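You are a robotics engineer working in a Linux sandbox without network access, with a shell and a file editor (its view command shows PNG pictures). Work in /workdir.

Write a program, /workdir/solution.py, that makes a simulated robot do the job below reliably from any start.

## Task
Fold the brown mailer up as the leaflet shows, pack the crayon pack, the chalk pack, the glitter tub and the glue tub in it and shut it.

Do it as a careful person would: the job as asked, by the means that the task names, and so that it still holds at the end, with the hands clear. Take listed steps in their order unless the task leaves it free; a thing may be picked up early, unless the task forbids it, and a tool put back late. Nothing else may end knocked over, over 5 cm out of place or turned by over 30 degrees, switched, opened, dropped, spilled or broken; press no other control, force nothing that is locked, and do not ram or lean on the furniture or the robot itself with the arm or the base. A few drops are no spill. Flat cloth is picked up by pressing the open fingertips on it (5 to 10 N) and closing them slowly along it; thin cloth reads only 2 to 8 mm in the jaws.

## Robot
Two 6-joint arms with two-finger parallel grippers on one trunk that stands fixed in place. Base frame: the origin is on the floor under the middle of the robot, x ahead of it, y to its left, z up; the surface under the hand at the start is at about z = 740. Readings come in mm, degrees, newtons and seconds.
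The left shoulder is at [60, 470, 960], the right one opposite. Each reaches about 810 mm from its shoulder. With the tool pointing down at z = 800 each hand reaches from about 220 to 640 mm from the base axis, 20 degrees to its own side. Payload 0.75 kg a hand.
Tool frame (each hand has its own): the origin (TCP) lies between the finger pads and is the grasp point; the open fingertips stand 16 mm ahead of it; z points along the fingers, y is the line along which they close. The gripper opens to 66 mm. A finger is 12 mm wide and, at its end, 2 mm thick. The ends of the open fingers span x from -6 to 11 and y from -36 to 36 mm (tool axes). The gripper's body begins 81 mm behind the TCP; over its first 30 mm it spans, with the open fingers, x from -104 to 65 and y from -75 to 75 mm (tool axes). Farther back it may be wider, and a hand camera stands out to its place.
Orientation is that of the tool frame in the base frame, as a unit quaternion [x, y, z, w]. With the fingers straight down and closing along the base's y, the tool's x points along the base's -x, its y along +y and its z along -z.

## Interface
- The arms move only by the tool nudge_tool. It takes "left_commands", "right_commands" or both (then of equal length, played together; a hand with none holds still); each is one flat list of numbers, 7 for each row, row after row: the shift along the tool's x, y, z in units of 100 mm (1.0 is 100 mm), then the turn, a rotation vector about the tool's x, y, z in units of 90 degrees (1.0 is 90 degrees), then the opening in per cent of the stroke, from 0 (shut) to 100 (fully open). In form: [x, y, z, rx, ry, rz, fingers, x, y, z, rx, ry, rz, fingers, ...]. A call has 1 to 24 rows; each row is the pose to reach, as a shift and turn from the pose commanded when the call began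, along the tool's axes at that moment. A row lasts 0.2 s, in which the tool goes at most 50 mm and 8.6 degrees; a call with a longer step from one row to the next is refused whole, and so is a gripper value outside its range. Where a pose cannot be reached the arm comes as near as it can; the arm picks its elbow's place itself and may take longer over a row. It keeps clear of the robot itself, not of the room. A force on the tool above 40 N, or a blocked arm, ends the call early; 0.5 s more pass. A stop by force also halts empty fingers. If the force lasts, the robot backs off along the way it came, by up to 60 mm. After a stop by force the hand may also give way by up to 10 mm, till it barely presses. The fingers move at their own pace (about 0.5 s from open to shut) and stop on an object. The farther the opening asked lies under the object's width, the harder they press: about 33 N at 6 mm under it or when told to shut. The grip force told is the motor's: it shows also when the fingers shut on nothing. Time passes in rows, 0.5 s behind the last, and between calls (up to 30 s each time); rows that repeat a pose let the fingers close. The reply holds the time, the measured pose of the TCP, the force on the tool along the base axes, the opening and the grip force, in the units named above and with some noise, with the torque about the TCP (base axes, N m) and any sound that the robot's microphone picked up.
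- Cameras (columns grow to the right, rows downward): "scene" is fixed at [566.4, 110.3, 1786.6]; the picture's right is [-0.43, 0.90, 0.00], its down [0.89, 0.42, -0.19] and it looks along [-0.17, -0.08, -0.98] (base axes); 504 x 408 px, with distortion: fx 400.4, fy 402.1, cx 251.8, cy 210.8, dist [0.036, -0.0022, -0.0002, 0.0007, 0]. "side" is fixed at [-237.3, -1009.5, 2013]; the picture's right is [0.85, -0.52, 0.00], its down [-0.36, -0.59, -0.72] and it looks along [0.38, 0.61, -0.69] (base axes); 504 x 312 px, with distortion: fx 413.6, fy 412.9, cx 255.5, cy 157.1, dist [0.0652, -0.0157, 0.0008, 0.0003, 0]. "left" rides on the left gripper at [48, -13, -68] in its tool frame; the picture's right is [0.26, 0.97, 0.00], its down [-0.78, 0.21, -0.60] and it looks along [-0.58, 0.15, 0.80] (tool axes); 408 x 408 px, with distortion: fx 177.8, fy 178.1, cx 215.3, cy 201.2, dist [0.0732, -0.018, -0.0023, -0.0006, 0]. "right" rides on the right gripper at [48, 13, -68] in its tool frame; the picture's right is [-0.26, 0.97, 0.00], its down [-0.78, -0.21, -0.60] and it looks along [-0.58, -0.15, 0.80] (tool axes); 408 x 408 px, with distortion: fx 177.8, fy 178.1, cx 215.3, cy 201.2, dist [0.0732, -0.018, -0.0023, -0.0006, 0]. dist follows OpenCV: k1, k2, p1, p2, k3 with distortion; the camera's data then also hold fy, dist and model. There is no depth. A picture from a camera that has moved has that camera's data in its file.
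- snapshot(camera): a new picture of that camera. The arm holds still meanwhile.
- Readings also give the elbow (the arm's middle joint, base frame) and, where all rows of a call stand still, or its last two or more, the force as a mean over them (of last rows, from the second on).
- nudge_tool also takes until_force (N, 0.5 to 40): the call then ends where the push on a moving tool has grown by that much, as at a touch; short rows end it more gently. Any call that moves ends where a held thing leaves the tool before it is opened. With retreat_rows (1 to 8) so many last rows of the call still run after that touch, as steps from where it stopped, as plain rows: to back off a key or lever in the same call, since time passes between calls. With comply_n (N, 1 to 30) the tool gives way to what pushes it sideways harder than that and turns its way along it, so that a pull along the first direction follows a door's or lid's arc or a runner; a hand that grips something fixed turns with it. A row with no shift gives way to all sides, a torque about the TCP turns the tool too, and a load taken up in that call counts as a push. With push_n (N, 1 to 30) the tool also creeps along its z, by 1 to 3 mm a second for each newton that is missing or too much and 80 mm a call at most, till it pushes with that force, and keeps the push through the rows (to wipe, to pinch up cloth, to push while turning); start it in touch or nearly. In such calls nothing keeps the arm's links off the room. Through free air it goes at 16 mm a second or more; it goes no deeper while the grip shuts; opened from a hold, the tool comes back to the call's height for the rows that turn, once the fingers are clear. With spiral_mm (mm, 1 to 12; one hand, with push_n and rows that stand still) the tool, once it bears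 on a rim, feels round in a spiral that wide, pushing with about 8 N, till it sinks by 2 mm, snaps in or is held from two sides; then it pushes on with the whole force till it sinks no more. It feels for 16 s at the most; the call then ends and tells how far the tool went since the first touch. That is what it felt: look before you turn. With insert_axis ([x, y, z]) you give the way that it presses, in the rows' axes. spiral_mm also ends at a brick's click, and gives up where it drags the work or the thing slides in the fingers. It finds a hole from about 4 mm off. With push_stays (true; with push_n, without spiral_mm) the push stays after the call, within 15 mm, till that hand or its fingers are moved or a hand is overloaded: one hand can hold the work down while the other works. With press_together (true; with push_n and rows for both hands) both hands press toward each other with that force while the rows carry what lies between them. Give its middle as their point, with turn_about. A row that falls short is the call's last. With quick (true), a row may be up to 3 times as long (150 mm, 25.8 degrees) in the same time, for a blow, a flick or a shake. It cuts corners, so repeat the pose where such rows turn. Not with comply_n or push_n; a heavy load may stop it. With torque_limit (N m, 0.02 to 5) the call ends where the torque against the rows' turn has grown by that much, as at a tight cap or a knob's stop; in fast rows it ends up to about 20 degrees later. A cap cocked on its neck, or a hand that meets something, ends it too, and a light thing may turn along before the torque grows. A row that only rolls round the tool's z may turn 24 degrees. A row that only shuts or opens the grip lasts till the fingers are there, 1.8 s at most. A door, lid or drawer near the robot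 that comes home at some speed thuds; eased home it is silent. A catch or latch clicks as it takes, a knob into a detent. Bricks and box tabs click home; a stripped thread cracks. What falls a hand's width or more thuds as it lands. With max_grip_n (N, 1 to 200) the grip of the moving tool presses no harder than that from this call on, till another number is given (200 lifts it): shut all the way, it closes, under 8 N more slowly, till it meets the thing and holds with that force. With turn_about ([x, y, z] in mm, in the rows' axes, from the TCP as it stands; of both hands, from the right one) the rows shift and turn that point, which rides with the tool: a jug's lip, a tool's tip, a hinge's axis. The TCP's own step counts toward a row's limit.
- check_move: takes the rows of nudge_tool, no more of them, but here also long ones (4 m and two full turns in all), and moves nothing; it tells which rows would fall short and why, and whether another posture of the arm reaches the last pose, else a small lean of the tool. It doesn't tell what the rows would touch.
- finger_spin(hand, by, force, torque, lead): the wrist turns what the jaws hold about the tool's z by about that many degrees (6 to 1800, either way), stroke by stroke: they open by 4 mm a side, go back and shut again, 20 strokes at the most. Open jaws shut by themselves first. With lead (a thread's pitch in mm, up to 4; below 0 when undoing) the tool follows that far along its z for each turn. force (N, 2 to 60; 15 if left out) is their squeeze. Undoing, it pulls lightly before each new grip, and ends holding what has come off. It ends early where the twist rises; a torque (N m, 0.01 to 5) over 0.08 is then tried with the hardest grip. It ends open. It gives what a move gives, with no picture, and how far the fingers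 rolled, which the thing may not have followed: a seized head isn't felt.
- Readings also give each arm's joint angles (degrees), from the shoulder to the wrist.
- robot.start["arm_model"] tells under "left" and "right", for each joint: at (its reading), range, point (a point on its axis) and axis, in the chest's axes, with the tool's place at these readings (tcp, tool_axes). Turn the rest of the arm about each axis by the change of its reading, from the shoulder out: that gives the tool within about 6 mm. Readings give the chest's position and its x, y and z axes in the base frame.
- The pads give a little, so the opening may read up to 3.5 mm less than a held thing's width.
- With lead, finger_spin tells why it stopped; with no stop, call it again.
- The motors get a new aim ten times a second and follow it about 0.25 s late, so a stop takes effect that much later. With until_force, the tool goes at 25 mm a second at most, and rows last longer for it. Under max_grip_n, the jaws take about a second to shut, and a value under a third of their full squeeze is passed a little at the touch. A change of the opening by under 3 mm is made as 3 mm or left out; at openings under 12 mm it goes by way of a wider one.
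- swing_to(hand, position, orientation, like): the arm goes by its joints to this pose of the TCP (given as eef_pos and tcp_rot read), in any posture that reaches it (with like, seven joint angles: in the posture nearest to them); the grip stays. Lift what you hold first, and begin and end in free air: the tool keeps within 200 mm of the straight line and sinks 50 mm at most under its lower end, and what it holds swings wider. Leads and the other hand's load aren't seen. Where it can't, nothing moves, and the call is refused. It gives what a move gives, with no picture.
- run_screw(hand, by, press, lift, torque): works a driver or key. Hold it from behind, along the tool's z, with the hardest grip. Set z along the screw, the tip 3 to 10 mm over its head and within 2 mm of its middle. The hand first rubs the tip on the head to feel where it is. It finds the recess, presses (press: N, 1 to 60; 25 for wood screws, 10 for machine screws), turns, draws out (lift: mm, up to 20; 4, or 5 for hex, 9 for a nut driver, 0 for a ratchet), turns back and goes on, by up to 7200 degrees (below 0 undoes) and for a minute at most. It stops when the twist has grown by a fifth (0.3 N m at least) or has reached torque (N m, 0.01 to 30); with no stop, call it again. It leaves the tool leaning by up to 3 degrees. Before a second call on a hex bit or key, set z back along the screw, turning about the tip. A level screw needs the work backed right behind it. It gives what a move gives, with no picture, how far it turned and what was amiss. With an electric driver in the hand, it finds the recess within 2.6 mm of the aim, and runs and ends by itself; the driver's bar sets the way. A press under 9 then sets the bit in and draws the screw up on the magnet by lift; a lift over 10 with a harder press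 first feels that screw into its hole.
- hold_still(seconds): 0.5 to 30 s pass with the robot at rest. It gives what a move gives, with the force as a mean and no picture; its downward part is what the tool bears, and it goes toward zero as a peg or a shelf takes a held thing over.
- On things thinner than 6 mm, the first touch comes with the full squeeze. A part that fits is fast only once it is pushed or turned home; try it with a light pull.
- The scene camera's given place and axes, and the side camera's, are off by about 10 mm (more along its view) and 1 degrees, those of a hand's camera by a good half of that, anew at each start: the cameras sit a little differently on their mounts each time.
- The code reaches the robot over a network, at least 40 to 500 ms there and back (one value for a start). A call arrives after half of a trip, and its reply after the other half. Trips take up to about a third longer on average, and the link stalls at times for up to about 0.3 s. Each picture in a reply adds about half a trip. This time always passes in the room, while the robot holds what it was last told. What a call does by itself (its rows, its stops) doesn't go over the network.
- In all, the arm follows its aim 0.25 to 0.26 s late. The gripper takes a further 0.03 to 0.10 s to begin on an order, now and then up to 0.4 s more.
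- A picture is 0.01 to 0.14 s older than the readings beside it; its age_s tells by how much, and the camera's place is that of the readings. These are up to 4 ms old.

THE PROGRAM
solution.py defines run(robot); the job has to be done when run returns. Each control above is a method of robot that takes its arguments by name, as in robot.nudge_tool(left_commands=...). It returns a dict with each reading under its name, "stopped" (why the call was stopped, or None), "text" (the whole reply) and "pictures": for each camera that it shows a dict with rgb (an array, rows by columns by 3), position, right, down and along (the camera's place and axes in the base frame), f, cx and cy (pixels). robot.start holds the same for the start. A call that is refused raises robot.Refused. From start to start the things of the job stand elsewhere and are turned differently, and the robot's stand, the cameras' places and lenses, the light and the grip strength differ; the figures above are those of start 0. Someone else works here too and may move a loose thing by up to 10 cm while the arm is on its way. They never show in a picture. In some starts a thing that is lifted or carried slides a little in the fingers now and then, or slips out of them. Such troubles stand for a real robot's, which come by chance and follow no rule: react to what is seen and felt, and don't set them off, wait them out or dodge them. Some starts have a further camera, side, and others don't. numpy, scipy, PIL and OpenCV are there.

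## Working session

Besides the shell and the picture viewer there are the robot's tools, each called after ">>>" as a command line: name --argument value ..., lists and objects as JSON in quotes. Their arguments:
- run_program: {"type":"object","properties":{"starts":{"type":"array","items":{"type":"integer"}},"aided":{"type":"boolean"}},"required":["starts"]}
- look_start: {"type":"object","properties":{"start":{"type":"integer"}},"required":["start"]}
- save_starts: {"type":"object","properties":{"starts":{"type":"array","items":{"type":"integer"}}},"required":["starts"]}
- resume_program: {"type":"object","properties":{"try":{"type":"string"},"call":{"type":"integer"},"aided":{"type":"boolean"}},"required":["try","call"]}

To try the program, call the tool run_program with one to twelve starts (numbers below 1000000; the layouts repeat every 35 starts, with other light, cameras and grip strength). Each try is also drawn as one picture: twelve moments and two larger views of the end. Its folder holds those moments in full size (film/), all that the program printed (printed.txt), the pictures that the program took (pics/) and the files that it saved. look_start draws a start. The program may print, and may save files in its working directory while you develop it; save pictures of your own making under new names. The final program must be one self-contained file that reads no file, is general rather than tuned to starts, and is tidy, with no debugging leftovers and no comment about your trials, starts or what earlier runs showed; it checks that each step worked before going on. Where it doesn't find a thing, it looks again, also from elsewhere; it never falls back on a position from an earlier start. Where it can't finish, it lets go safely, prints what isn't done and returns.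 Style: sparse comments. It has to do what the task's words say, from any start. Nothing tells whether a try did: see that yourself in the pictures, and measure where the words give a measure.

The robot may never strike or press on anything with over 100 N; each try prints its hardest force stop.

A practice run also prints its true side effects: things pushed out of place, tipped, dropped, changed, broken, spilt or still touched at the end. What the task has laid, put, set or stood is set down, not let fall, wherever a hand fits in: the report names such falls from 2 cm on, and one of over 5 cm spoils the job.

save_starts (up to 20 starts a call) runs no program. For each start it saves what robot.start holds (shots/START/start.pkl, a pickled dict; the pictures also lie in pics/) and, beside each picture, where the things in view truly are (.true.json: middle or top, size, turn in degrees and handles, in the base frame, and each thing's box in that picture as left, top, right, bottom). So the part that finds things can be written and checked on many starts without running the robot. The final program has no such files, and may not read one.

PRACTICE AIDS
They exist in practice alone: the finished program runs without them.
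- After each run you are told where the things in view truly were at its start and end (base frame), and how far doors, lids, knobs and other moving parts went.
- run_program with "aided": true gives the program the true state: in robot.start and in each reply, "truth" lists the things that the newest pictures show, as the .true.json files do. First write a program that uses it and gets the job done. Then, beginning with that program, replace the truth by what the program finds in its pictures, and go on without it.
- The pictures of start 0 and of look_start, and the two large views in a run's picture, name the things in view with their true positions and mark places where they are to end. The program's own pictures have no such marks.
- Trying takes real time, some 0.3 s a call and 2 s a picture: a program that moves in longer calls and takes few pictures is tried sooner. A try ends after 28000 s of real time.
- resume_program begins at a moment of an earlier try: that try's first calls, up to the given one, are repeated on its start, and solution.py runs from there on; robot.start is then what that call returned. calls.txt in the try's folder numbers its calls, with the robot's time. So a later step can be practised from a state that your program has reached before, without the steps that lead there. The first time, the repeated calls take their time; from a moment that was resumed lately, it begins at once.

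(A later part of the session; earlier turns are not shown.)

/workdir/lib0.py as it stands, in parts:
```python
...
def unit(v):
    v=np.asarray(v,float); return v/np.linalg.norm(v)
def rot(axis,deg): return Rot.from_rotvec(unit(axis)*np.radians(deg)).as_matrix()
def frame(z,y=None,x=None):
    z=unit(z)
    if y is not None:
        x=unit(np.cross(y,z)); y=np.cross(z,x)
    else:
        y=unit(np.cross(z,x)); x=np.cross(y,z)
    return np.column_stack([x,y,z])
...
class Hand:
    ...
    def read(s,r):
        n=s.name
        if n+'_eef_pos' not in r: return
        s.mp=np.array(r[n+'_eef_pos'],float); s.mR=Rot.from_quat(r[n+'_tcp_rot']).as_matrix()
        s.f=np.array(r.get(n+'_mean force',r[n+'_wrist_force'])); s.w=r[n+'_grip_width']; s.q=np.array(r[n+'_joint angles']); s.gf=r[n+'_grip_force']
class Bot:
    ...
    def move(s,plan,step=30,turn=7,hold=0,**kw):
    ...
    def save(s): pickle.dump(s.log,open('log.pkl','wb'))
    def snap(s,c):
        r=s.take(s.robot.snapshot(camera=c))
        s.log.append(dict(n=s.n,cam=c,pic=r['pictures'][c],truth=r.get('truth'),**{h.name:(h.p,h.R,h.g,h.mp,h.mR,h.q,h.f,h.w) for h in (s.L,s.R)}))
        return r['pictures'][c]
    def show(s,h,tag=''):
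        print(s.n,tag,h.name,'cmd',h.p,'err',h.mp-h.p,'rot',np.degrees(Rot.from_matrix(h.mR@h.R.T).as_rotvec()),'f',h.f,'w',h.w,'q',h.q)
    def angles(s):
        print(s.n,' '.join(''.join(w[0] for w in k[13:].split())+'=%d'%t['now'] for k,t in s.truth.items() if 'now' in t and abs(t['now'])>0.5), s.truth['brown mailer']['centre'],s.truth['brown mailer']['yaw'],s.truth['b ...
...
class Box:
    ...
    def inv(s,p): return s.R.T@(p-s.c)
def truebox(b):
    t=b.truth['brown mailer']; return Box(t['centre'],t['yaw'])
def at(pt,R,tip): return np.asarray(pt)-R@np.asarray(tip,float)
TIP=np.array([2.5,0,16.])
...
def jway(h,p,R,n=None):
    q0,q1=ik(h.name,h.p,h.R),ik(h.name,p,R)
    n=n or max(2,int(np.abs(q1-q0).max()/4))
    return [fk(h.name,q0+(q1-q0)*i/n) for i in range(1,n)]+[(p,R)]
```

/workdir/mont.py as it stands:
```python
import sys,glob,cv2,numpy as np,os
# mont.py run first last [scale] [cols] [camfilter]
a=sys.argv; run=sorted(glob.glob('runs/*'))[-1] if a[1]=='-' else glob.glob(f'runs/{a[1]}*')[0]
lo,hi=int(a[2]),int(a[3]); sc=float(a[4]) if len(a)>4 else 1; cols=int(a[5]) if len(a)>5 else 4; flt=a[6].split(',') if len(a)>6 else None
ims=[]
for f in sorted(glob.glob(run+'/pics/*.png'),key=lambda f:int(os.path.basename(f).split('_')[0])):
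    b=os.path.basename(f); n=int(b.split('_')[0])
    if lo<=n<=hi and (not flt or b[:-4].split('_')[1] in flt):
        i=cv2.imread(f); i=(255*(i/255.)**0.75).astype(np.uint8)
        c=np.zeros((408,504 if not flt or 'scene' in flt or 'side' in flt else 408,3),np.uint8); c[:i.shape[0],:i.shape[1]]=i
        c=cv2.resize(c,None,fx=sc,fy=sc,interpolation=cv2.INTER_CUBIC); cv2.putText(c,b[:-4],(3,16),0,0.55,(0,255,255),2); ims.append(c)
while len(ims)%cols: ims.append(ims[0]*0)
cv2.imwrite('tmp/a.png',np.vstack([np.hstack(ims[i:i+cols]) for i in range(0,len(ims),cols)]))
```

```bash
cd /workdir && cat > lay.py <<'E'
import json,glob,numpy as np
for s in range(35):
    T={}
    for f in glob.glob(f'shots/{s}/pics/*.true.json'):
        for t in json.load(open(f))['things']: T[t['name']]=t
    m=T['brown mailer']; it=[T[k]['centre'] for k in T if 'pack' in k or 'tub' in k]
    c=np.mean(it,0)
    print(s,m['centre'][:2],m['yaw'],'items',c[:2].round(),len(it),'d %.0f'%np.hypot(*(c-m['centre'])[:2]),'dR %.0f dL %.0f'%(np.hypot(m['centre'][0]-60,m['centre'][1]+470),np.hypot(m['centre'][0]-60,m['centre'][1]-470)),[k for k in T if 'mailer' not in k and 'pack' not in k and 'tub' not in k], len(glob.glob(f'shots/{s}/pics/*side.png')))
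E
python3 lay.py; ls shots/0 shots/0/pics
```

```text
0 [378.0, 123.0] -67.0 items [ 429. -238.] 4 d 364 dR 673 dL 471 [] 1
1 [294.0, 220.0] -62.0 items [ 434. -202.] 4 d 445 dR 729 dL 342 ['goods tray'] 1
2 [355.0, 142.0] -74.0 items [ 362. -249.] 4 d 391 dR 679 dL 441 ['goods tray'] 1
3 [391.0, 211.0] -72.0 items [ 468. -191.] 4 d 410 dR 757 dL 420 ['goods tray'] 1
4 [337.0, 275.0] -126.0 items [ 373. -164.] 4 d 441 dR 795 dL 339 ['goods tray'] 1
5 [356.0, 182.0] -81.0 items [ 477. -202.] 4 d 402 dR 716 dL 413 [] 1
6 [333.0, 185.0] -99.0 items [ 429. -265.] 4 d 460 dR 710 dL 395 ['goods tray'] 1
7 [277.0, 274.0] -114.0 items [ 436. -211.] 4 d 510 dR 775 dL 292 ['goods tray'] 1
8 [274.0, 266.0] -103.0 items [ 419. -244.] 4 d 530 dR 766 dL 296 ['goods tray'] 1
9 [344.0, 161.0] -79.0 items [ 444. -330.] 4 d 501 dR 692 dL 420 ['goods tray'] 1
10 [368.0, 163.0] -66.0 items [ 387. -227.] 4 d 390 dR 704 dL 435 ['goods tray'] 1
11 [356.0, 166.0] -122.0 items [ 402. -196.] 4 d 365 dR 702 dL 424 ['goods tray'] 1
12 [314.0, 208.0] -123.0 items [ 390. -205.] 4 d 420 dR 724 dL 365 ['goods tray'] 1
13 [335.0, 274.0] -110.0 items [ 414. -166.] 4 d 447 dR 793 dL 338 ['goods tray'] 1
14 [325.0, 285.0] -119.0 items [403. -74.] 4 d 367 dR 800 dL 323 ['goods tray'] 1
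15 [364.0, 224.0] -80.0 items [ 358. -178.] 4 d 402 dR 758 dL 391 ['goods tray'] 1
16 [397.0, 229.0] -85.0 items [ 492. -294.] 4 d 531 dR 776 dL 414 ['goods tray'] 1
17 [316.0, 326.0] -83.0 items [425. -65.] 4 d 406 dR 836 dL 294 ['goods tray'] 1
18 [313.0, 92.0] -65.0 items [ 382. -258.] 4 d 357 dR 616 dL 455 ['goods tray'] 1
19 [290.0, 219.0] -70.0 items [ 343. -189.] 4 d 411 dR 726 dL 340 ['goods tray'] 1
20 [344.0, 191.0] -101.0 items [ 490. -228.] 4 d 444 dR 719 dL 398 ['goods tray'] 1
21 [274.0, 177.0] -88.0 items [ 350. -230.] 4 d 415 dR 681 dL 363 ['goods tray'] 1
22 [280.0, 172.0] -105.0 items [ 376. -299.] 4 d 480 dR 679 dL 370 ['goods tray'] 1
23 [362.0, 224.0] -64.0 items [ 414. -131.] 4 d 359 dR 757 dL 390 ['goods tray'] 1
24 [271.0, 293.0] -60.0 items [ 328. -206.] 4 d 502 dR 792 dL 275 ['goods tray'] 1
25 [368.0, 217.0] -60.0 items [ 533. -301.] 4 d 543 dR 753 dL 399 ['goods tray'] 1
26 [401.0, 285.0] -60.0 items [349. -98.] 4 d 387 dR 828 dL 388 ['goods tray'] 1
27 [369.0, 146.0] -89.0 items [ 516. -264.] 4 d 435 dR 689 dL 448 [] 1
28 [299.0, 178.0] -120.0 items [ 394. -302.] 4 d 489 dR 691 dL 377 ['goods tray'] 1
29 [269.0, 27.0] -110.0 items [ 382. -301.] 4 d 347 dR 539 dL 490 [] 1
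30 [339.0, 220.0] -111.0 items [ 395. -244.] 4 d 467 dR 744 dL 375 ['goods tray'] 1
31 [300.0, 162.0] -91.0 items [ 380. -170.] 4 d 342 dR 676 dL 390 [] 1
32 [420.0, 266.0] -73.0 items [ 496. -142.] 4 d 415 dR 819 dL 414 ['goods tray'] 1
33 [349.0, 378.0] -96.0 items [458. -56.] 4 d 448 dR 896 dL 303 ['goods tray'] 1
34 [304.0, 197.0] -112.0 items [ 352. -303.] 4 d 502 dR 710 dL 366 ['goods tray'] 1
shots/0:
pics
start.pkl

shots/0/pics:
000_left.json
000_left.png
000_left.true.json
000_right.json
000_right.png
000_right.true.json
000_scene.json
000_scene.png
000_scene.true.json
000_side.json
000_side.png
000_side.true.json
```

```bash
cd /workdir
cat > exp.py <<'E'
def lean(h,p,deg):
    d=np.asarray(p)-[60,470 if h.name=='left' else -470,0]; d[2]=0
    return unit(-Z*np.cos(np.radians(deg))+unit(d)*np.sin(np.radians(deg)))
def run(robot):
    b=Bot(robot)
    try: go(b)
    finally: b.save()
def go(b):
    L,R=b.L,b.R; B=truebox(b)
    RR=frame(lean(R,B(70,0),25),y=-B.u); RR=frame(RR[:,2],y=np.cross(Z,RR[:,2]))
    RL=rot(B.v,-7)@frame(-Z,y=-B.u); OUT=[2.5,33,16]
    print(RL@[0,66,0])
    b.move({R:[(at(B(70,0,40),RR,TIP),RR)],L:[(L.p+[0,150,0],None),(at(B(-247,0,40),RL,OUT),RL)]})
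    b.move({R:[(at(B(70,0,2),RR,TIP),RR)],L:[(at(B(-247,0,-5),RL,OUT),RL)]},step=8,hold=1)
    b.go(R,hold=8,push_n=12,push_stays=True); b.show(R); b.snap('scene'); b.angles()
    def st(tag):
        b.snap('side'); print(tag,B.inv(L.p+L.R@[2.5,L.w/2,16]),B.inv(L.mp+L.mR@[2.5,L.w/2,16]),L.f,L.w,L.gf,end=' | '); b.angles()
    st('down')
    b.go(L,g=0,hold=10,max_grip_n=4); st('shut'); b.snap('left')
    p0=L.p.copy()
    for z in (10,20,30,40,50,58):
        zz=max(0,z-5); dz=59-np.sqrt(59**2-zz**2)
        b.go(L,p0+Z*z+B.u*dz,step=4,hold=1); st(z)
    b.snap('left'); b.snap('scene')
    b.go(L,g=100,hold=3); b.go(L,L.p-B.u*30,hold=2); st('free'); b.snap('left')
    b.robot.hold_still(seconds=5); st('later')
E
cat lib0.py exp.py > solution.py
```

```text
(no output)
```

>>> run_program --starts '[27]' --aided true

```text
start 27: the program ran to its end; ended at 37 s after 28 calls; force stops 0; side effects: kit box is still touched; picture: runs/014_start27/film.png
truly, at the start (base frame, mm): brown mailer middle [369.0, 146.0, 741.0], turned -89.0 degrees; crayon pack middle [561.0, -310.0, 753.0], turned -171.0 degrees; brown mailer inside top [373.0, 146.0, 743.0], turned -89.0 degrees; chalk pack middle [481.0, -317.0, 753.0], turned -176.0 degrees; glitter tub middle [551.0, -210.0, 756.0], turned -174.0 degrees; glue tub middle [472.0, -218.0, 756.0], turned -174.0 degrees; brown mailer right outer wall middle [371.0, 11.0, 741.0], turned to 0.0 degrees (shut 90.0, open 0.0); brown mailer right wall top middle [372.0, -23.0, 741.0], turned to 0.0 degrees (shut 90.0, open 0.0); brown mailer right front ear middle [280.0, 17.0, 741.0], turned to -0.0 degrees (shut 90.0, open 0.0); brown mailer right inner wall middle [373.0, -58.0, 741.0],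 turned to 0.0 degrees (shut 90.0, open 0.0); brown mailer right back ear middle [463.0, 21.0, 741.0], turned to 0.0 degrees (shut 90.0, open 0.0); brown mailer front wall middle [276.0, 145.0, 741.0], turned to 0.0 degrees (shut 90.0, open 0.0); brown mailer back wall middle [462.0, 148.0, 741.0], turned to -0.0 degrees (shut 90.0, open 0.0); brown mailer right lid wing middle [556.0, 34.0, 741.0], turned to 0.0 degrees (shut 90.0, open 0.0); brown mailer lid middle [553.0, 150.0, 741.0], turned to -0.0 degrees (shut 90.0, open 0.0); brown mailer left outer wall middle [366.0, 281.0, 741.0], turned to 0.0 degrees (shut 90.0, open 0.0)
truly, at the end (base frame, mm): brown mailer middle [378.0, 158.0, 741.0], turned -86.0 degrees; crayon pack middle [561.0, -310.0, 753.0], turned -171.0 degrees; brown mailer inside top [382.0, 158.0, 743.0], turned -86.0 degrees; chalk pack middle [481.0, -317.0, 753.0], turned -176.0 degrees; glitter tub middle [551.0, -210.0, 756.0], turned -174.0 degrees; glue tub middle [472.0, -218.0, 756.0], turned -174.0 degrees; brown mailer left inner wall middle [365.0, 359.0, 754.0], turned to 20.6 degrees (shut 90.0, open 0.0); brown mailer right outer wall middle [386.0, 23.0, 742.0], turned to 0.0 degrees (shut 90.0, open 0.0); brown mailer left wall top middle [367.0, 327.0, 742.0], turned to 1.8 degrees (shut 90.0, open 0.0); brown mailer right wall top middle [389.0, -12.0, 742.0], turned to -0.0 degrees (shut 90.0, open 0.0); brown mailer left outer wall middle [369.0, 292.0, 742.0], turned to 0.0 degrees (shut 90.0, open 0.0); brown mailer right back ear middle [477.0, 36.0, 742.0], turned to 0.0 degrees (shut 90.0, open 0.0); brown mailer right front ear middle [294.0, 25.0, 742.0], turned to 0.0 degrees (shut 90.0, open 0.0); brown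 mailer back wall middle [471.0, 164.0, 741.0], turned to 0.0 degrees (shut 90.0, open 0.0); brown mailer right inner wall middle [391.0, -46.0, 742.0], turned to -0.0 degrees (shut 90.0, open 0.0); brown mailer front wall middle [285.0, 152.0, 742.0], turned to 0.0 degrees (shut 90.0, open 0.0)
truly, parts that move: brown mailer right outer wall turns from 90 (shut) to 0 (open) degrees: 0 at the start, 0 to 0 on the way, 0 at the end; brown mailer right wall top turns from 90 (shut) to 0 (open) degrees: 0 at the start, 0 to 0 on the way, -0 at the end; brown mailer right front ear turns from 90 (shut) to 0 (open) degrees: -0 at the start, -0 to -0 on the way, 0 at the end; brown mailer right inner wall turns from 90 (shut) to 0 (open) degrees: 0 at the start, 0 to 0 on the way, -0 at the end; brown mailer right back ear turns from 90 (shut) to 0 (open) degrees: 0 at the start, 0 to 0 on the way, 0 at the end; brown mailer front wall turns from 90 (shut) to 0 (open) degrees: 0 at the start, 0 to 0 on the way, 0 at the end; brown mailer back wall turns from 90 (shut) to 0 (open) degrees: -0 at the start, -0 to -0 on the way, 0 at the end; brown mailer right lid wing turns from 90 (shut) to 0 (open) degrees: 0 at the start, 0 to 0 on the way, 0 at the end
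[-1.1 65.5 -8. ]
3  right cmd [368.   72.1 757.6] err [ 7.8  8.7 -1.4] rot [ 0.6 -0.7 -0.2] f [ -8.3 -14.   11.9] w 65.9 q [60.3 56.4  0.  61.6 -0.5 36.2  0.4]
4  [375.0, 156.0, 742.0] -88.0 0
down [-247.   -0.   -5.] [-241.9    2.8   -0.6] [-1.7  1.3 15.4] 65.9 0.1 | 5  [375.0, 156.0, 742.0] -88.0 0
shut [-238.9    0.    -4. ] [-242.4    2.8   -0.6] [-2.4  6.2 15.1] 49.7 2.6 | 7  [377.0, 156.0, 742.0] -88.0 0
10 [-235.3   -0.     6.4] [-241.2   -2.2    0.4] [ 5.   4.8 -9.5] 42.8 3.9 | 10  [376.0, 156.0, 742.0] -87.0 0
20 [-233.5    0.    16.4] [-241.1   -1.1   11.1] [ 5.4  6.1 -9.3] 42.7 3.1 | 12 low=2 liw=2 lwt=2 [377.0, 156.0, 741.0] -87.0 0
30 [-229.9    0.    26.4] [-238.9   -3.4   21.6] [-0.6  7.2 -7.5] 42.8 2.9 | 14 low=2 liw=7 lwt=7 [376.0, 156.0, 741.0] -87.0 0
40 [-224.    -0.    36.4] [-234.9   -3.2   30.8] [-2.6  8.1 -6.3] 42.8 3.6 | 16 liw=13 lwt=13 [376.0, 156.0, 741.0] -87.0 0
50 [-214.7    0.    46.4] [-228.2   -3.    40.3] [-2.5 10.6 -3.2] 43.0 4.7 | 18 liw=24 lwt=15 [376.0, 156.0, 741.0] -87.0 0
58 [-202.5   -0.    54.4] [-214.8   -1.9   52.9] [-5.7 11.1  4.1] 43.0 4.3 | 20 liw=48 lwt=8 [377.0, 155.0, 741.0] -87.0 0
free [-244.   -0.   53.] [-239.3   -1.2   50.2] [ 9.3 -2.6 -5.3] 66.1 0.1 | 25 liw=20 lwt=1 [377.0, 157.0, 741.0] -86.0 0
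later [-244.   -0.   53.] [-239.3   -1.2   50.2] [ 9.3 -2.6 -5.3] 66.1 0.1 | 27 liw=20 lwt=1 [378.0, 158.0, 741.0] -86.0 0
```

```bash
cd /workdir && python3 mont.py - 5 30 1 3 left && cp tmp/a.png tmp/b.png && python3 - <<'E'
import cv2,glob,numpy as np
fs=sorted(glob.glob('runs/014*/pics/*side.png'))[1:]
ims=[cv2.resize(cv2.imread(f)[70:230,140:340],None,fx=2,fy=2,interpolation=cv2.INTER_CUBIC) for f in fs[2:10]]
cv2.imwrite('tmp/a.png',np.vstack([np.hstack(ims[:4]),np.hstack(ims[4:8])]))
E
```

```text
(no output)
```

View /workdir/tmp/b.png

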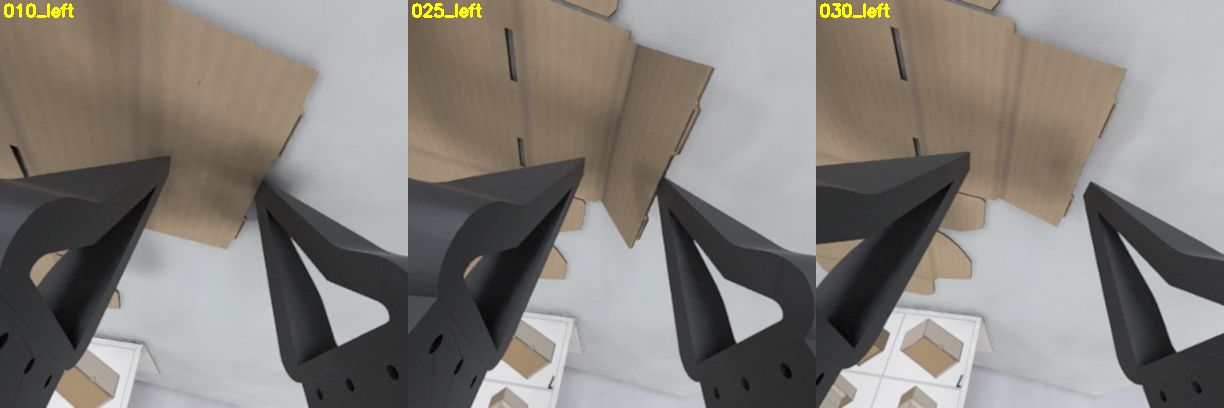

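View /workdir/runs/014_start27/film.png

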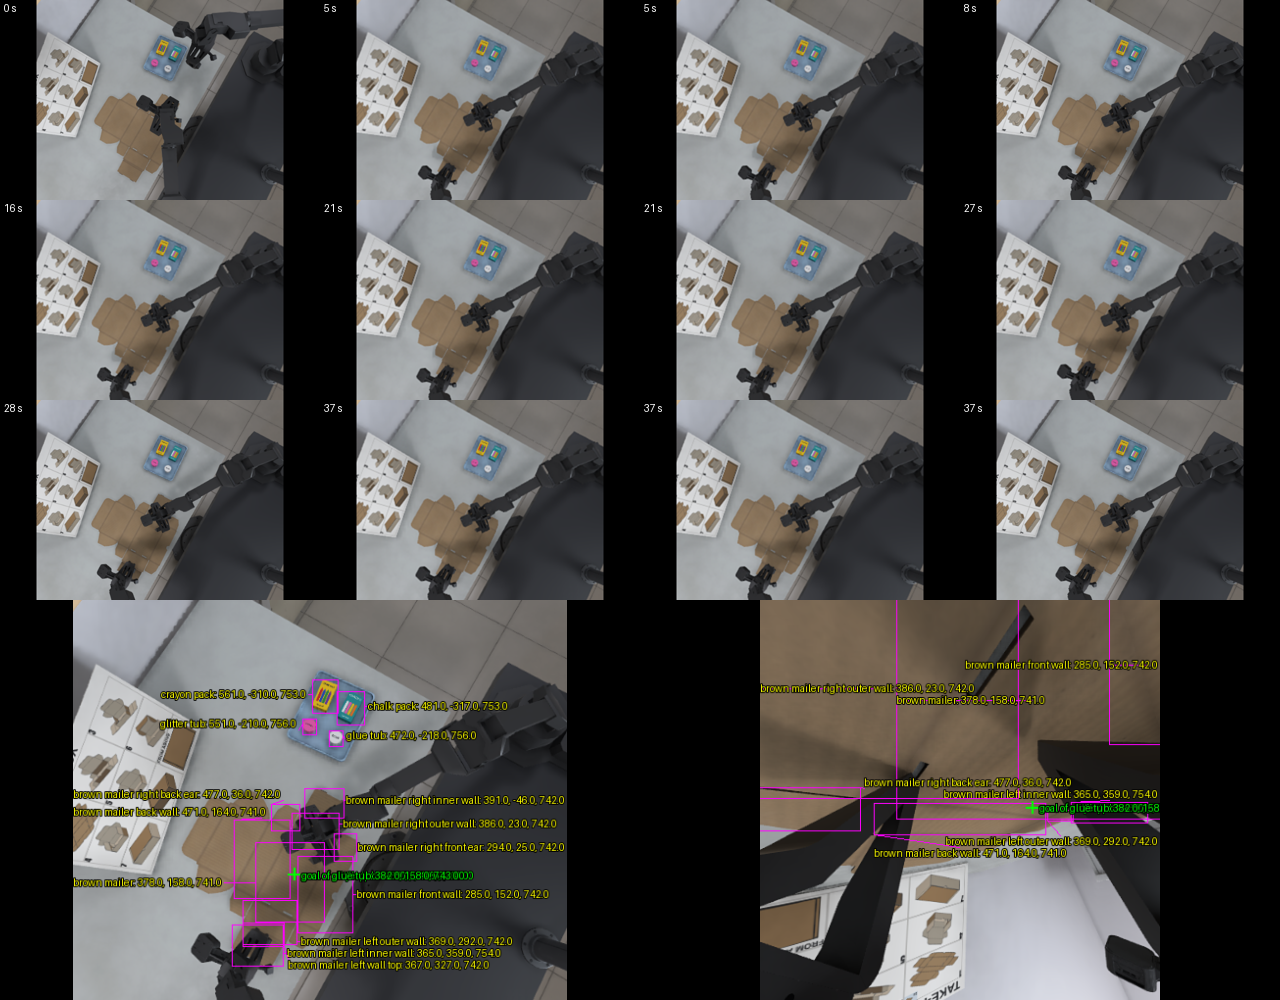

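```bash
cd /workdir
cat >> lib0.py <<'E'
def lean(h,p,deg):
    d=np.asarray(p)-[60,470 if h.name=='left' else -470,0]; d[2]=0
    return unit(-Z*np.cos(np.radians(deg))+unit(d)*np.sin(np.radians(deg)))
def run(robot):
    b=Bot(robot)
    try: go(b)
    finally: b.save()
E
cat > exp.py <<'E'
def go(b):
    L,R=b.L,b.R; B=truebox(b)
    u0=-40
    R0=frame(-Z,y=B.v); H=lambda beta: rot(-B.u,beta)@R0
    OUT=np.array([2.5,-33,16]); IN=np.array([2.5,34,16])
    print(H(30)[:,2],H(30)@(IN-OUT))
    def st(tag,cam='side'):
        b.snap(cam); print(tag,B.inv(L.p+L.R@[2.5,L.w/2,16]),B.inv(L.mp+L.mR@[2.5,L.w/2,16]),L.f,L.w,L.gf,end=' | '); b.angles()
    b.move({R:[(R.p+[0,-100,0],None)],L:[(at(B(u0,-138,30),H(-6),OUT),H(-6))]})
    b.go(L,at(B(u0,-138,-3),H(-6),OUT),step=8,hold=1); st('down')
    b.go(L,at(B(u0,-117,-3),H(-6),OUT),step=4,hold=1); st('push'); b.snap('left')
    pin=L.p+L.R@IN; pin[2]=740-3
    b.go(L,at(pin,H(-2),IN),H(-2),hold=1); st('both')
    b.go(L,g=0,hold=6,max_grip_n=4); st('shut')
    for beta in (8,18,28,38,48,56):
        I=np.array([2.5,L.w/2+1,16]); pin[2]+=np.clip((L.f[2]-15)/4,-3,3)
        b0=-np.degrees(np.arcsin(L.R[:,2]@B.v))
        b.move({L:[(at(pin,H(x),I),H(x)) for x in np.linspace(b0,beta,4)[1:]]},hold=1); st(beta)
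    b.snap('left')
    b.go(L,g=100,hold=3); b.go(L,L.p+Z*70-B.v*20,step=10,hold=2); st('free'); b.snap('left')
E
cat lib0.py exp.py > solution.py
```

```text
(no output)
```

>>> run_program --starts '[27]' --aided true

```text
start 27: the program ran to its end; ended at 33 s after 27 calls; force stops 0; side effects: kit box front is still touched; picture: runs/015_start27/film.png
truly, at the start (base frame, mm): brown mailer middle [369.0, 146.0, 741.0], turned -89.0 degrees; crayon pack middle [561.0, -310.0, 753.0], turned -171.0 degrees; brown mailer inside top [373.0, 146.0, 743.0], turned -89.0 degrees; chalk pack middle [481.0, -317.0, 753.0], turned -176.0 degrees; glitter tub middle [551.0, -210.0, 756.0], turned -174.0 degrees; glue tub middle [472.0, -218.0, 756.0], turned -174.0 degrees; brown mailer right outer wall middle [371.0, 11.0, 741.0], turned to 0.0 degrees (shut 90.0, open 0.0); brown mailer right wall top middle [372.0, -23.0, 741.0], turned to 0.0 degrees (shut 90.0, open 0.0); brown mailer right front ear middle [280.0, 17.0, 741.0], turned to -0.0 degrees (shut 90.0, open 0.0); brown mailer right inner wall middle [373.0, -58.0, 741.0], turned to 0.0 degrees (shut 90.0, open 0.0); brown mailer right back ear middle [463.0, 21.0, 741.0], turned to 0.0 degrees (shut 90.0, open 0.0); brown mailer front wall middle [276.0, 145.0, 741.0], turned to 0.0 degrees (shut 90.0, open 0.0); brown mailer back wall middle [462.0, 148.0, 741.0], turned to -0.0 degrees (shut 90.0, open 0.0); brown mailer right lid wing middle [556.0, 34.0, 741.0], turned to 0.0 degrees (shut 90.0, open 0.0); brown mailer lid middle [553.0, 150.0, 741.0], turned to -0.0 degrees (shut 90.0, open 0.0); brown mailer left outer wall middle [366.0, 281.0, 741.0], turned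 to 0.0 degrees (shut 90.0, open 0.0)
truly, at the end (base frame, mm): brown mailer middle [392.0, 151.0, 761.0], turned -89.0 degrees; crayon pack middle [561.0, -310.0, 753.0], turned -171.0 degrees; brown mailer inside top [396.0, 151.0, 762.0], turned -89.0 degrees; chalk pack middle [481.0, -317.0, 753.0], turned -176.0 degrees; glitter tub middle [551.0, -210.0, 756.0], turned -174.0 degrees; glue tub middle [472.0, -218.0, 756.0], turned -174.0 degrees; brown mailer front wall middle [299.0, 149.0, 766.0], turned to -2.4 degrees (shut 90.0, open 0.0); brown mailer left front ear middle [298.0, 277.0, 766.0], turned to 0.2 degrees (shut 90.0, open 0.0); brown mailer left outer wall middle [389.0, 286.0, 762.0], turned to -0.1 degrees (shut 90.0, open 0.0); brown mailer left wall top middle [389.0, 321.0, 762.0], turned to -0.0 degrees (shut 90.0, open 0.0); brown mailer right front ear middle [302.0, 22.0, 765.0], turned to 0.0 degrees (shut 90.0, open 0.0); brown mailer back wall middle [485.0, 153.0, 755.0], turned to 0.0 degrees (shut 90.0, open 0.0); brown mailer right outer wall middle [394.0, 16.0, 760.0], turned to 0.1 degrees (shut 90.0, open 0.0); brown mailer left inner wall middle [388.0, 355.0, 762.0], turned to -0.0 degrees (shut 90.0, open 0.0); brown mailer left back ear middle [481.0, 280.0, 756.0], turned to 0.0 degrees (shut 90.0, open 0.0); brown mailer right wall top middle [395.0, -19.0, 760.0], turned to 0.0 degrees (shut 90.0, open 0.0)
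truly, parts that move: brown mailer right outer wall turns from 90 (shut) to 0 (open) degrees: 0 at the start, 0 to 0.1 on the way, 0.1 at the end; brown mailer right wall top turns from 90 (shut) to 0 (open) degrees: 0 at the start, 0 to 0 on the way, 0 at the end; brown mailer right front ear turns from 90 (shut) to 0 (open) degrees: -0 at the start, -0 to -0 on the way, 0 at the end; brown mailer right inner wall turns from 90 (shut) to 0 (open) degrees: 0 at the start, 0 to 0 on the way, 0 at the end; brown mailer right back ear turns from 90 (shut) to 0 (open) degrees: 0 at the start, 0 to 0 on the way, 0 at the end; brown mailer front wall turns from 90 (shut) to 0 (open) degrees: 0 at the start, -2.4 to 0 on the way, -2.4 at the end; brown mailer back wall turns from 90 (shut) to 0 (open) degrees: -0 at the start, -0 to -0 on the way, 0 at the end; brown mailer right lid wing turns from 90 (shut) to 0 (open) degrees: 0 at the start, 0 to 0 on the way, 0 at the end
[-0.5 -0.  -0.9] [ 58.    1.  -33.5]
down [-40.  -72.3   3.9] [-37.2 -68.8   9.4] [-0.7  1.8 11.8] 66.1 0.1 | 3  [369.0, 146.0, 741.0] -89.0 0
push [-40.  -51.3   3.9] [-33.8 -68.3   8.2] [-18.8  11.9  17.5] 66.1 0.6 | 5  [369.0, 146.0, 741.0] -89.0 0
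both [-40.  -51.3  -3. ] [-32.7 -68.2   3.7] [-18.5  12.7  22. ] 66.1 0.0 | 8  [369.0, 146.0, 742.0] -89.0 0
shut [-40.  -52.7  -3.1] [-32.5 -66.8   3.7] [-14.5   7.9  19.7] 63.4 5.3 | 10  [370.0, 146.0, 742.0] -89.0 0
8 [-40.  -61.6  -0.3] [-37.7 -60.2   4.5] [-2.9  4.1  4.8] 42.8 0.0 | 12  [380.0, 148.0, 742.0] -90.0 0
18 [-40.  -65.2   0.4] [-36.6 -64.7   6.1] [-4.1  3.2  4.9] 13.7 0.1 | 14  [382.0, 146.0, 742.0] -90.0 0
28 [-40.  -57.3  -3.2] [-33.6 -62.6   6.2] [-12.5   7.2  14.9] 0.0 10.7 | 16  [388.0, 144.0, 742.0] -90.0 0
38 [-40.  -51.2  -6.3] [-32.5 -58.7   6.6] [-14.4   9.4  21.1] 0.0 10.6 | 18  [391.0, 142.0, 742.0] -90.0 0
48 [-40.  -51.   -4.7] [-32.6 -56.8   7.2] [-13.9   7.9  17.7] 0.0 10.4 | 20  [392.0, 142.0, 742.0] -90.0 0
56 [-40.  -50.9  -3.9] [-29.5 -49.6  14.5] [-16.9   8.8  27. ] 0.0 10.4 | 22  [398.0, 139.0, 741.0] -90.0 0
free [-40.  -52.4  38.7] [-40.  -51.6  31.5] [11.6 -7.2 -9.4] 66.1 0.1 | 26 fw=-2 [392.0, 151.0, 761.0] -89.0 4
```

```bash
cd /workdir && python3 mont.py - 5 40 1 3 left
```

```text
(no output)
```

View /workdir/tmp/a.png

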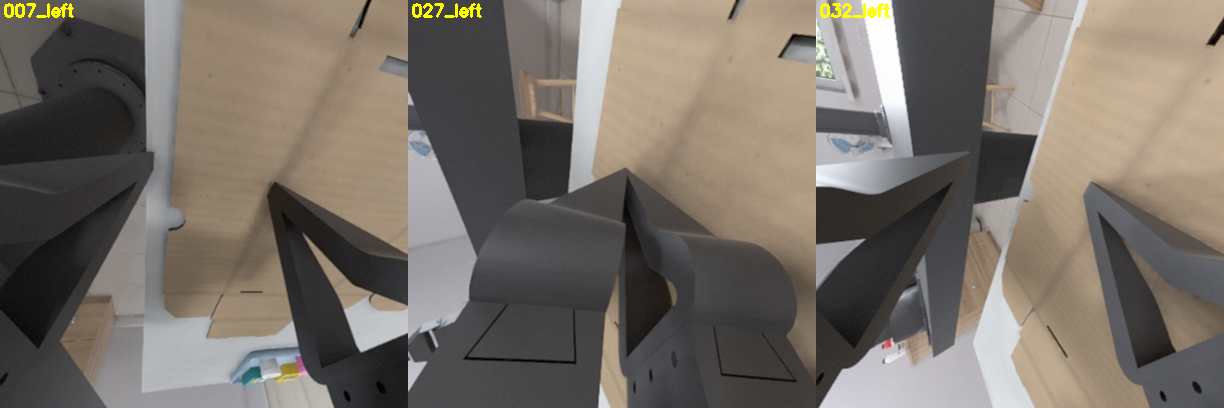

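```bash
cd /workdir
cat > exp.py <<'E'
def go(b):
    L,R=b.L,b.R; B=truebox(b)
    R0=frame(-Z,y=B.v); H=lambda beta: rot(-B.u,beta)@R0
    def st(tag,cam='side'):
        b.snap(cam); print(tag,B.inv(L.p+L.R@[2.5,-L.w/2,16]),B.inv(L.mp+L.mR@[2.5,-L.w/2,16]),L.f,L.w,L.gf,end=' | '); b.angles()
    b.move({L:[(at(B(0,0,25),R0,TIP),R0)]}); b.go(L,at(B(0,0,-3),R0,TIP),step=8,hold=1); b.show(L)
    b.go(L,L.p+[45,0,0],step=8,hold=1); b.show(L); b.go(L,L.p+[0,0,50],step=10); st('drag','scene'); B=truebox(b)
    zr=lean(R,B(85,35),40); RR=frame(zr,y=np.cross(Z,zr))
    OUT=np.array([2.5,-33,16]); u0=-40
    b.move({R:[(at(B(85,35,60),RR,TIP),RR,0)],L:[(at(B(u0,-134,30),H(-7),OUT),H(-7))]})
    b.go(R,at(B(85,35,-18),RR,TIP),step=8,hold=1); b.show(R); st('held','scene'); B=truebox(b)
    b.go(L,at(B(u0,-136,-4),H(-7),OUT),step=8,hold=1); st('down')
    b.go(L,g=0,hold=10,max_grip_n=4); st('shut'); b.snap('left')
    p0=L.p.copy()
    for z in (15,30,45,58):
        zz=max(0,z-6); dz=62-np.sqrt(62**2-zz**2)
        b.go(L,p0+Z*z+B.v*dz,step=4,hold=1); st(z)
    b.go(L,g=100,hold=3); b.go(L,L.p-B.v*30,hold=2); st('free')
    B=truebox(b)
    P=lambda a,r: at(B(u0,-61.5-r*np.cos(np.radians(a))-2*np.sin(np.radians(a)),r*np.sin(np.radians(a))),R0,OUT)
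    b.move({L:[(P(12,75),R0),(P(12,62),R0),(P(30,50),R0)]},step=6); st('under')
    a0=30
    for a in (70,90,115,140):
        b.move({L:[(P(x,45),R0) for x in np.linspace(a0,a,8)]},step=6,hold=2); st(a)
        b.move({L:[(P(x,45),R0) for x in np.linspace(a,25,10)]},step=8,hold=2); st('back'); a0=30
E
cat lib0.py exp.py > solution.py
```

```text
(no output)
```

>>> run_program --starts '[27]' --aided true

```text
start 27: the program ran to its end; ended at 73 s after 42 calls; force stops 0; side effects: kit box right side is still touched; picture: runs/016_start27/film.png
truly, at the start (base frame, mm): brown mailer middle [369.0, 146.0, 741.0], turned -89.0 degrees; crayon pack middle [561.0, -310.0, 753.0], turned -171.0 degrees; brown mailer inside top [373.0, 146.0, 743.0], turned -89.0 degrees; chalk pack middle [481.0, -317.0, 753.0], turned -176.0 degrees; glitter tub middle [551.0, -210.0, 756.0], turned -174.0 degrees; glue tub middle [472.0, -218.0, 756.0], turned -174.0 degrees; brown mailer right outer wall middle [371.0, 11.0, 741.0], turned to 0.0 degrees (shut 90.0, open 0.0); brown mailer right wall top middle [372.0, -23.0, 741.0], turned to 0.0 degrees (shut 90.0, open 0.0); brown mailer right front ear middle [280.0, 17.0, 741.0], turned to -0.0 degrees (shut 90.0, open 0.0); brown mailer right inner wall middle [373.0, -58.0, 741.0], turned to 0.0 degrees (shut 90.0, open 0.0); brown mailer right back ear middle [463.0, 21.0, 741.0], turned to 0.0 degrees (shut 90.0, open 0.0); brown mailer front wall middle [276.0, 145.0, 741.0], turned to 0.0 degrees (shut 90.0, open 0.0); brown mailer back wall middle [462.0, 148.0, 741.0], turned to -0.0 degrees (shut 90.0, open 0.0); brown mailer right lid wing middle [556.0, 34.0, 741.0], turned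 to 0.0 degrees (shut 90.0, open 0.0); brown mailer lid middle [553.0, 150.0, 741.0], turned to -0.0 degrees (shut 90.0, open 0.0); brown mailer left outer wall middle [366.0, 281.0, 741.0], turned to 0.0 degrees (shut 90.0, open 0.0)
truly, at the end (base frame, mm): brown mailer middle [425.0, 154.0, 742.0], turned -96.0 degrees; crayon pack middle [561.0, -310.0, 753.0], turned -171.0 degrees; brown mailer inside top [429.0, 153.0, 743.0], turned -96.0 degrees; chalk pack middle [481.0, -317.0, 753.0], turned -176.0 degrees; glitter tub middle [551.0, -210.0, 756.0], turned -174.0 degrees; glue tub middle [472.0, -218.0, 756.0], turned -174.0 degrees; brown mailer right outer wall middle [412.0, 19.0, 741.0], turned to 0.0 degrees (shut 90.0, open 0.0); brown mailer right back ear middle [504.0, 18.0, 742.0], turned to 0.0 degrees (shut 90.0, open 0.0); brown mailer front wall middle [332.0, 163.0, 742.0], turned to -0.0 degrees (shut 90.0, open 0.0); brown mailer right wall top middle [408.0, -15.0, 741.0], turned to 0.0 degrees (shut 90.0, open 0.0); brown mailer left front ear middle [346.0, 289.0, 742.0], turned to 0.0 degrees (shut 90.0, open 0.0); brown mailer right inner wall middle [405.0, -49.0, 742.0], turned to 0.0 degrees (shut 90.0, open 0.0); brown mailer left outer wall middle [438.0, 288.0, 742.0], turned to 0.0 degrees (shut 90.0, open 0.0); brown mailer back wall middle [518.0, 145.0, 742.0], turned to 0.0 degrees (shut 90.0, open 0.0); brown mailer right front ear middle [321.0, 36.0, 742.0], turned to 0.0 degrees (shut 90.0, open 0.0); brown mailer right lid wing middle [598.0, 21.0, 742.0], turned to 0.0 degrees (shut 90.0, open 0.0)
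truly, parts that move: brown mailer right outer wall turns from 90 (shut) to 0 (open) degrees: 0 at the start, 0 to 0 on the way, 0 at the end; brown mailer right wall top turns from 90 (shut) to 0 (open) degrees: 0 at the start, 0 to 0 on the way, 0 at the end; brown mailer right front ear turns from 90 (shut) to 0 (open) degrees: -0 at the start, -0 to -0 on the way, 0 at the end; brown mailer right inner wall turns from 90 (shut) to 0 (open) degrees: 0 at the start, 0 to 0 on the way, 0 at the end; brown mailer right back ear turns from 90 (shut) to 0 (open) degrees: 0 at the start, 0 to 0 on the way, 0 at the end; brown mailer front wall turns from 90 (shut) to 0 (open) degrees: 0 at the start, 0 to 0 on the way, -0 at the end; brown mailer back wall turns from 90 (shut) to 0 (open) degrees: -0 at the start, -0 to -0 on the way, 0 at the end; brown mailer right lid wing turns from 90 (shut) to 0 (open) degrees: 0 at the start, 0 to 0 on the way, 0 at the end
2  left cmd [369.  143.5 753. ] err [ 1.4 -3.   8.1] rot [-0.6 -0.2 -0.2] f [-4.   5.7 10.1] w 66.1 q [ 46.6  37.3   0.   95.    0.3  47.2 -42.9]
3  left cmd [414.  143.5 753. ] err [-5.5 -9.7  7.9] rot [-1.1 -0.1 -0.7] f [-11.8   7.4  10.8] w 66.1 q [ 43.7  41.8   0.   85.8   0.8  51.6 -46.5]
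drag [ 0.8 11.9 47. ] [-0.7  8.6 36.7] [ 0.8 -0.9 -8.3] 66.1 0.1 | 5  [403.0, 140.0, 742.0] -89.0 0
7  right cmd [434.6  48.8 735.9] err [ 5.5  4.4 16.6] rot [ 0.9 -1.1 -0.1] f [ -7.2 -11.7  14.6] w 0.0 q [54.1 54.3  0.  73.7 -1.6 10.6  1.4]
held [ -40. -134.   30.] [ -40.7 -133.5   27.3] [ 4.4 -6.9 -5.3] 66.1 0.0 | 8  [409.0, 147.0, 742.0] -88.0 0
down [ -40. -136.   -4.] [ -34.3 -134.2    1.7] [ 1.1 -2.   4.1] 66.1 0.1 | 10  [409.0, 148.0, 742.0] -88.0 0
shut [ -39.4 -103.3    0. ] [ -35.4 -103.6    4.1] [-1.8  1.2  3.1] 0.0 0.0 | 12  [425.0, 153.0, 742.0] -96.0 0
15 [ -39.4 -102.6   15. ] [ -40.6 -104.9    9.6] [ 1.3 -3.4 -7.6] 0.0 0.0 | 15  [425.0, 153.0, 742.0] -96.0 0
30 [-39.4 -98.4  30. ] [ -41.3 -101.4   24.6] [-0.6  0.9 -8.2] 0.0 0.1 | 17  [425.0, 153.0, 742.0] -96.0 0
45 [-39.4 -89.4  45. ] [-41.7 -92.5  39.3] [ 0.3 -0.3 -8.5] 0.0 0.1 | 19  [425.0, 153.0, 742.0] -96.0 0
58 [-39.4 -75.   58. ] [-41.  -78.5  51.3] [-0.2 -1.5 -7.9] 0.0 0.1 | 21  [425.0, 153.0, 742.0] -96.0 0
free [ -40.  -137.7   54. ] [ -39.9 -137.4   52. ] [ 6.6 -8.4 -5. ] 65.9 0.1 | 24  [425.0, 153.0, 742.0] -96.0 0
under [ -40.  -105.8   25. ] [ -39.  -107.1   27.2] [-6.5  5.8  2.5] 65.9 0.2 | 26  [425.0, 153.0, 742.0] -96.0 0
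70 [-40.  -78.7  42.3] [-38.7 -80.3  44.2] [-8.2  6.1  1.9] 65.9 0.0 | 28  [425.0, 153.0, 742.0] -96.0 0
back [ -40.  -103.1   19. ] [-37.1 -99.7  24.9] [ 1.6 -0.7  4.7] 65.9 0.0 | 30  [425.0, 154.0, 742.0] -96.0 0
90 [-40.  -63.5  45. ] [-38.1 -64.9  47.6] [-8.3  6.3  2. ] 65.9 0.1 | 32  [425.0, 154.0, 742.0] -96.0 0
back [ -40.  -103.1   19. ] [ -38.8 -101.9   20.4] [ 5.2 -4.1 -0.7] 65.9 0.1 | 34  [425.0, 154.0, 742.0] -96.0 0
115 [-40.  -44.2  40.8] [-38.2 -45.3  44.2] [-8.8  6.4  1.7] 65.9 0.1 | 36  [425.0, 154.0, 742.0] -96.0 0
back [ -40.  -103.1   19. ] [ -38.8 -100.9   19.4] [ 5.3 -4.  -0.8] 65.9 0.0 | 38  [425.0, 154.0, 742.0] -96.0 0
140 [-40.  -28.3  28.9] [-37.  -29.6  32.3] [-9.9  6.5  2.3] 65.9 0.0 | 40  [425.0, 154.0, 742.0] -96.0 0
back [ -40.  -103.1   19. ] [ -38.2 -102.    20.6] [ 5.4 -4.3 -1.6] 65.9 0.1 | 42  [425.0, 154.0, 742.0] -96.0 0
```

```bash
cd /workdir
python3 - <<'E'
s=open('exp.py').read()
s=s.replace("""    OUT=np.array([2.5,-33,16]); u0=-40
    b.move({R:[(at(B(85,35,60),RR,TIP),RR,0)],L:[(at(B(u0,-134,30),H(-7),OUT),H(-7))]})""","""    OUT=np.array([2.5,33,16]); u0=60; R0=frame(-Z,y=-B.v)
    b.move({L:jway(L,at(B(u0,-134,60),H(-7),OUT),H(-7))})
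    b.move({R:[(at(B(70,35,60),RR,TIP),RR,0)]})""").replace("-L.w/2","L.w/2").replace("B(85,35,-18)","B(70,35,-22)").replace("B(u0,-136,-4)","B(u0,-136,-5)")
open('exp.py','w').write(s)
E
cat lib0.py exp.py > solution.py
```

```text
(no output)
```

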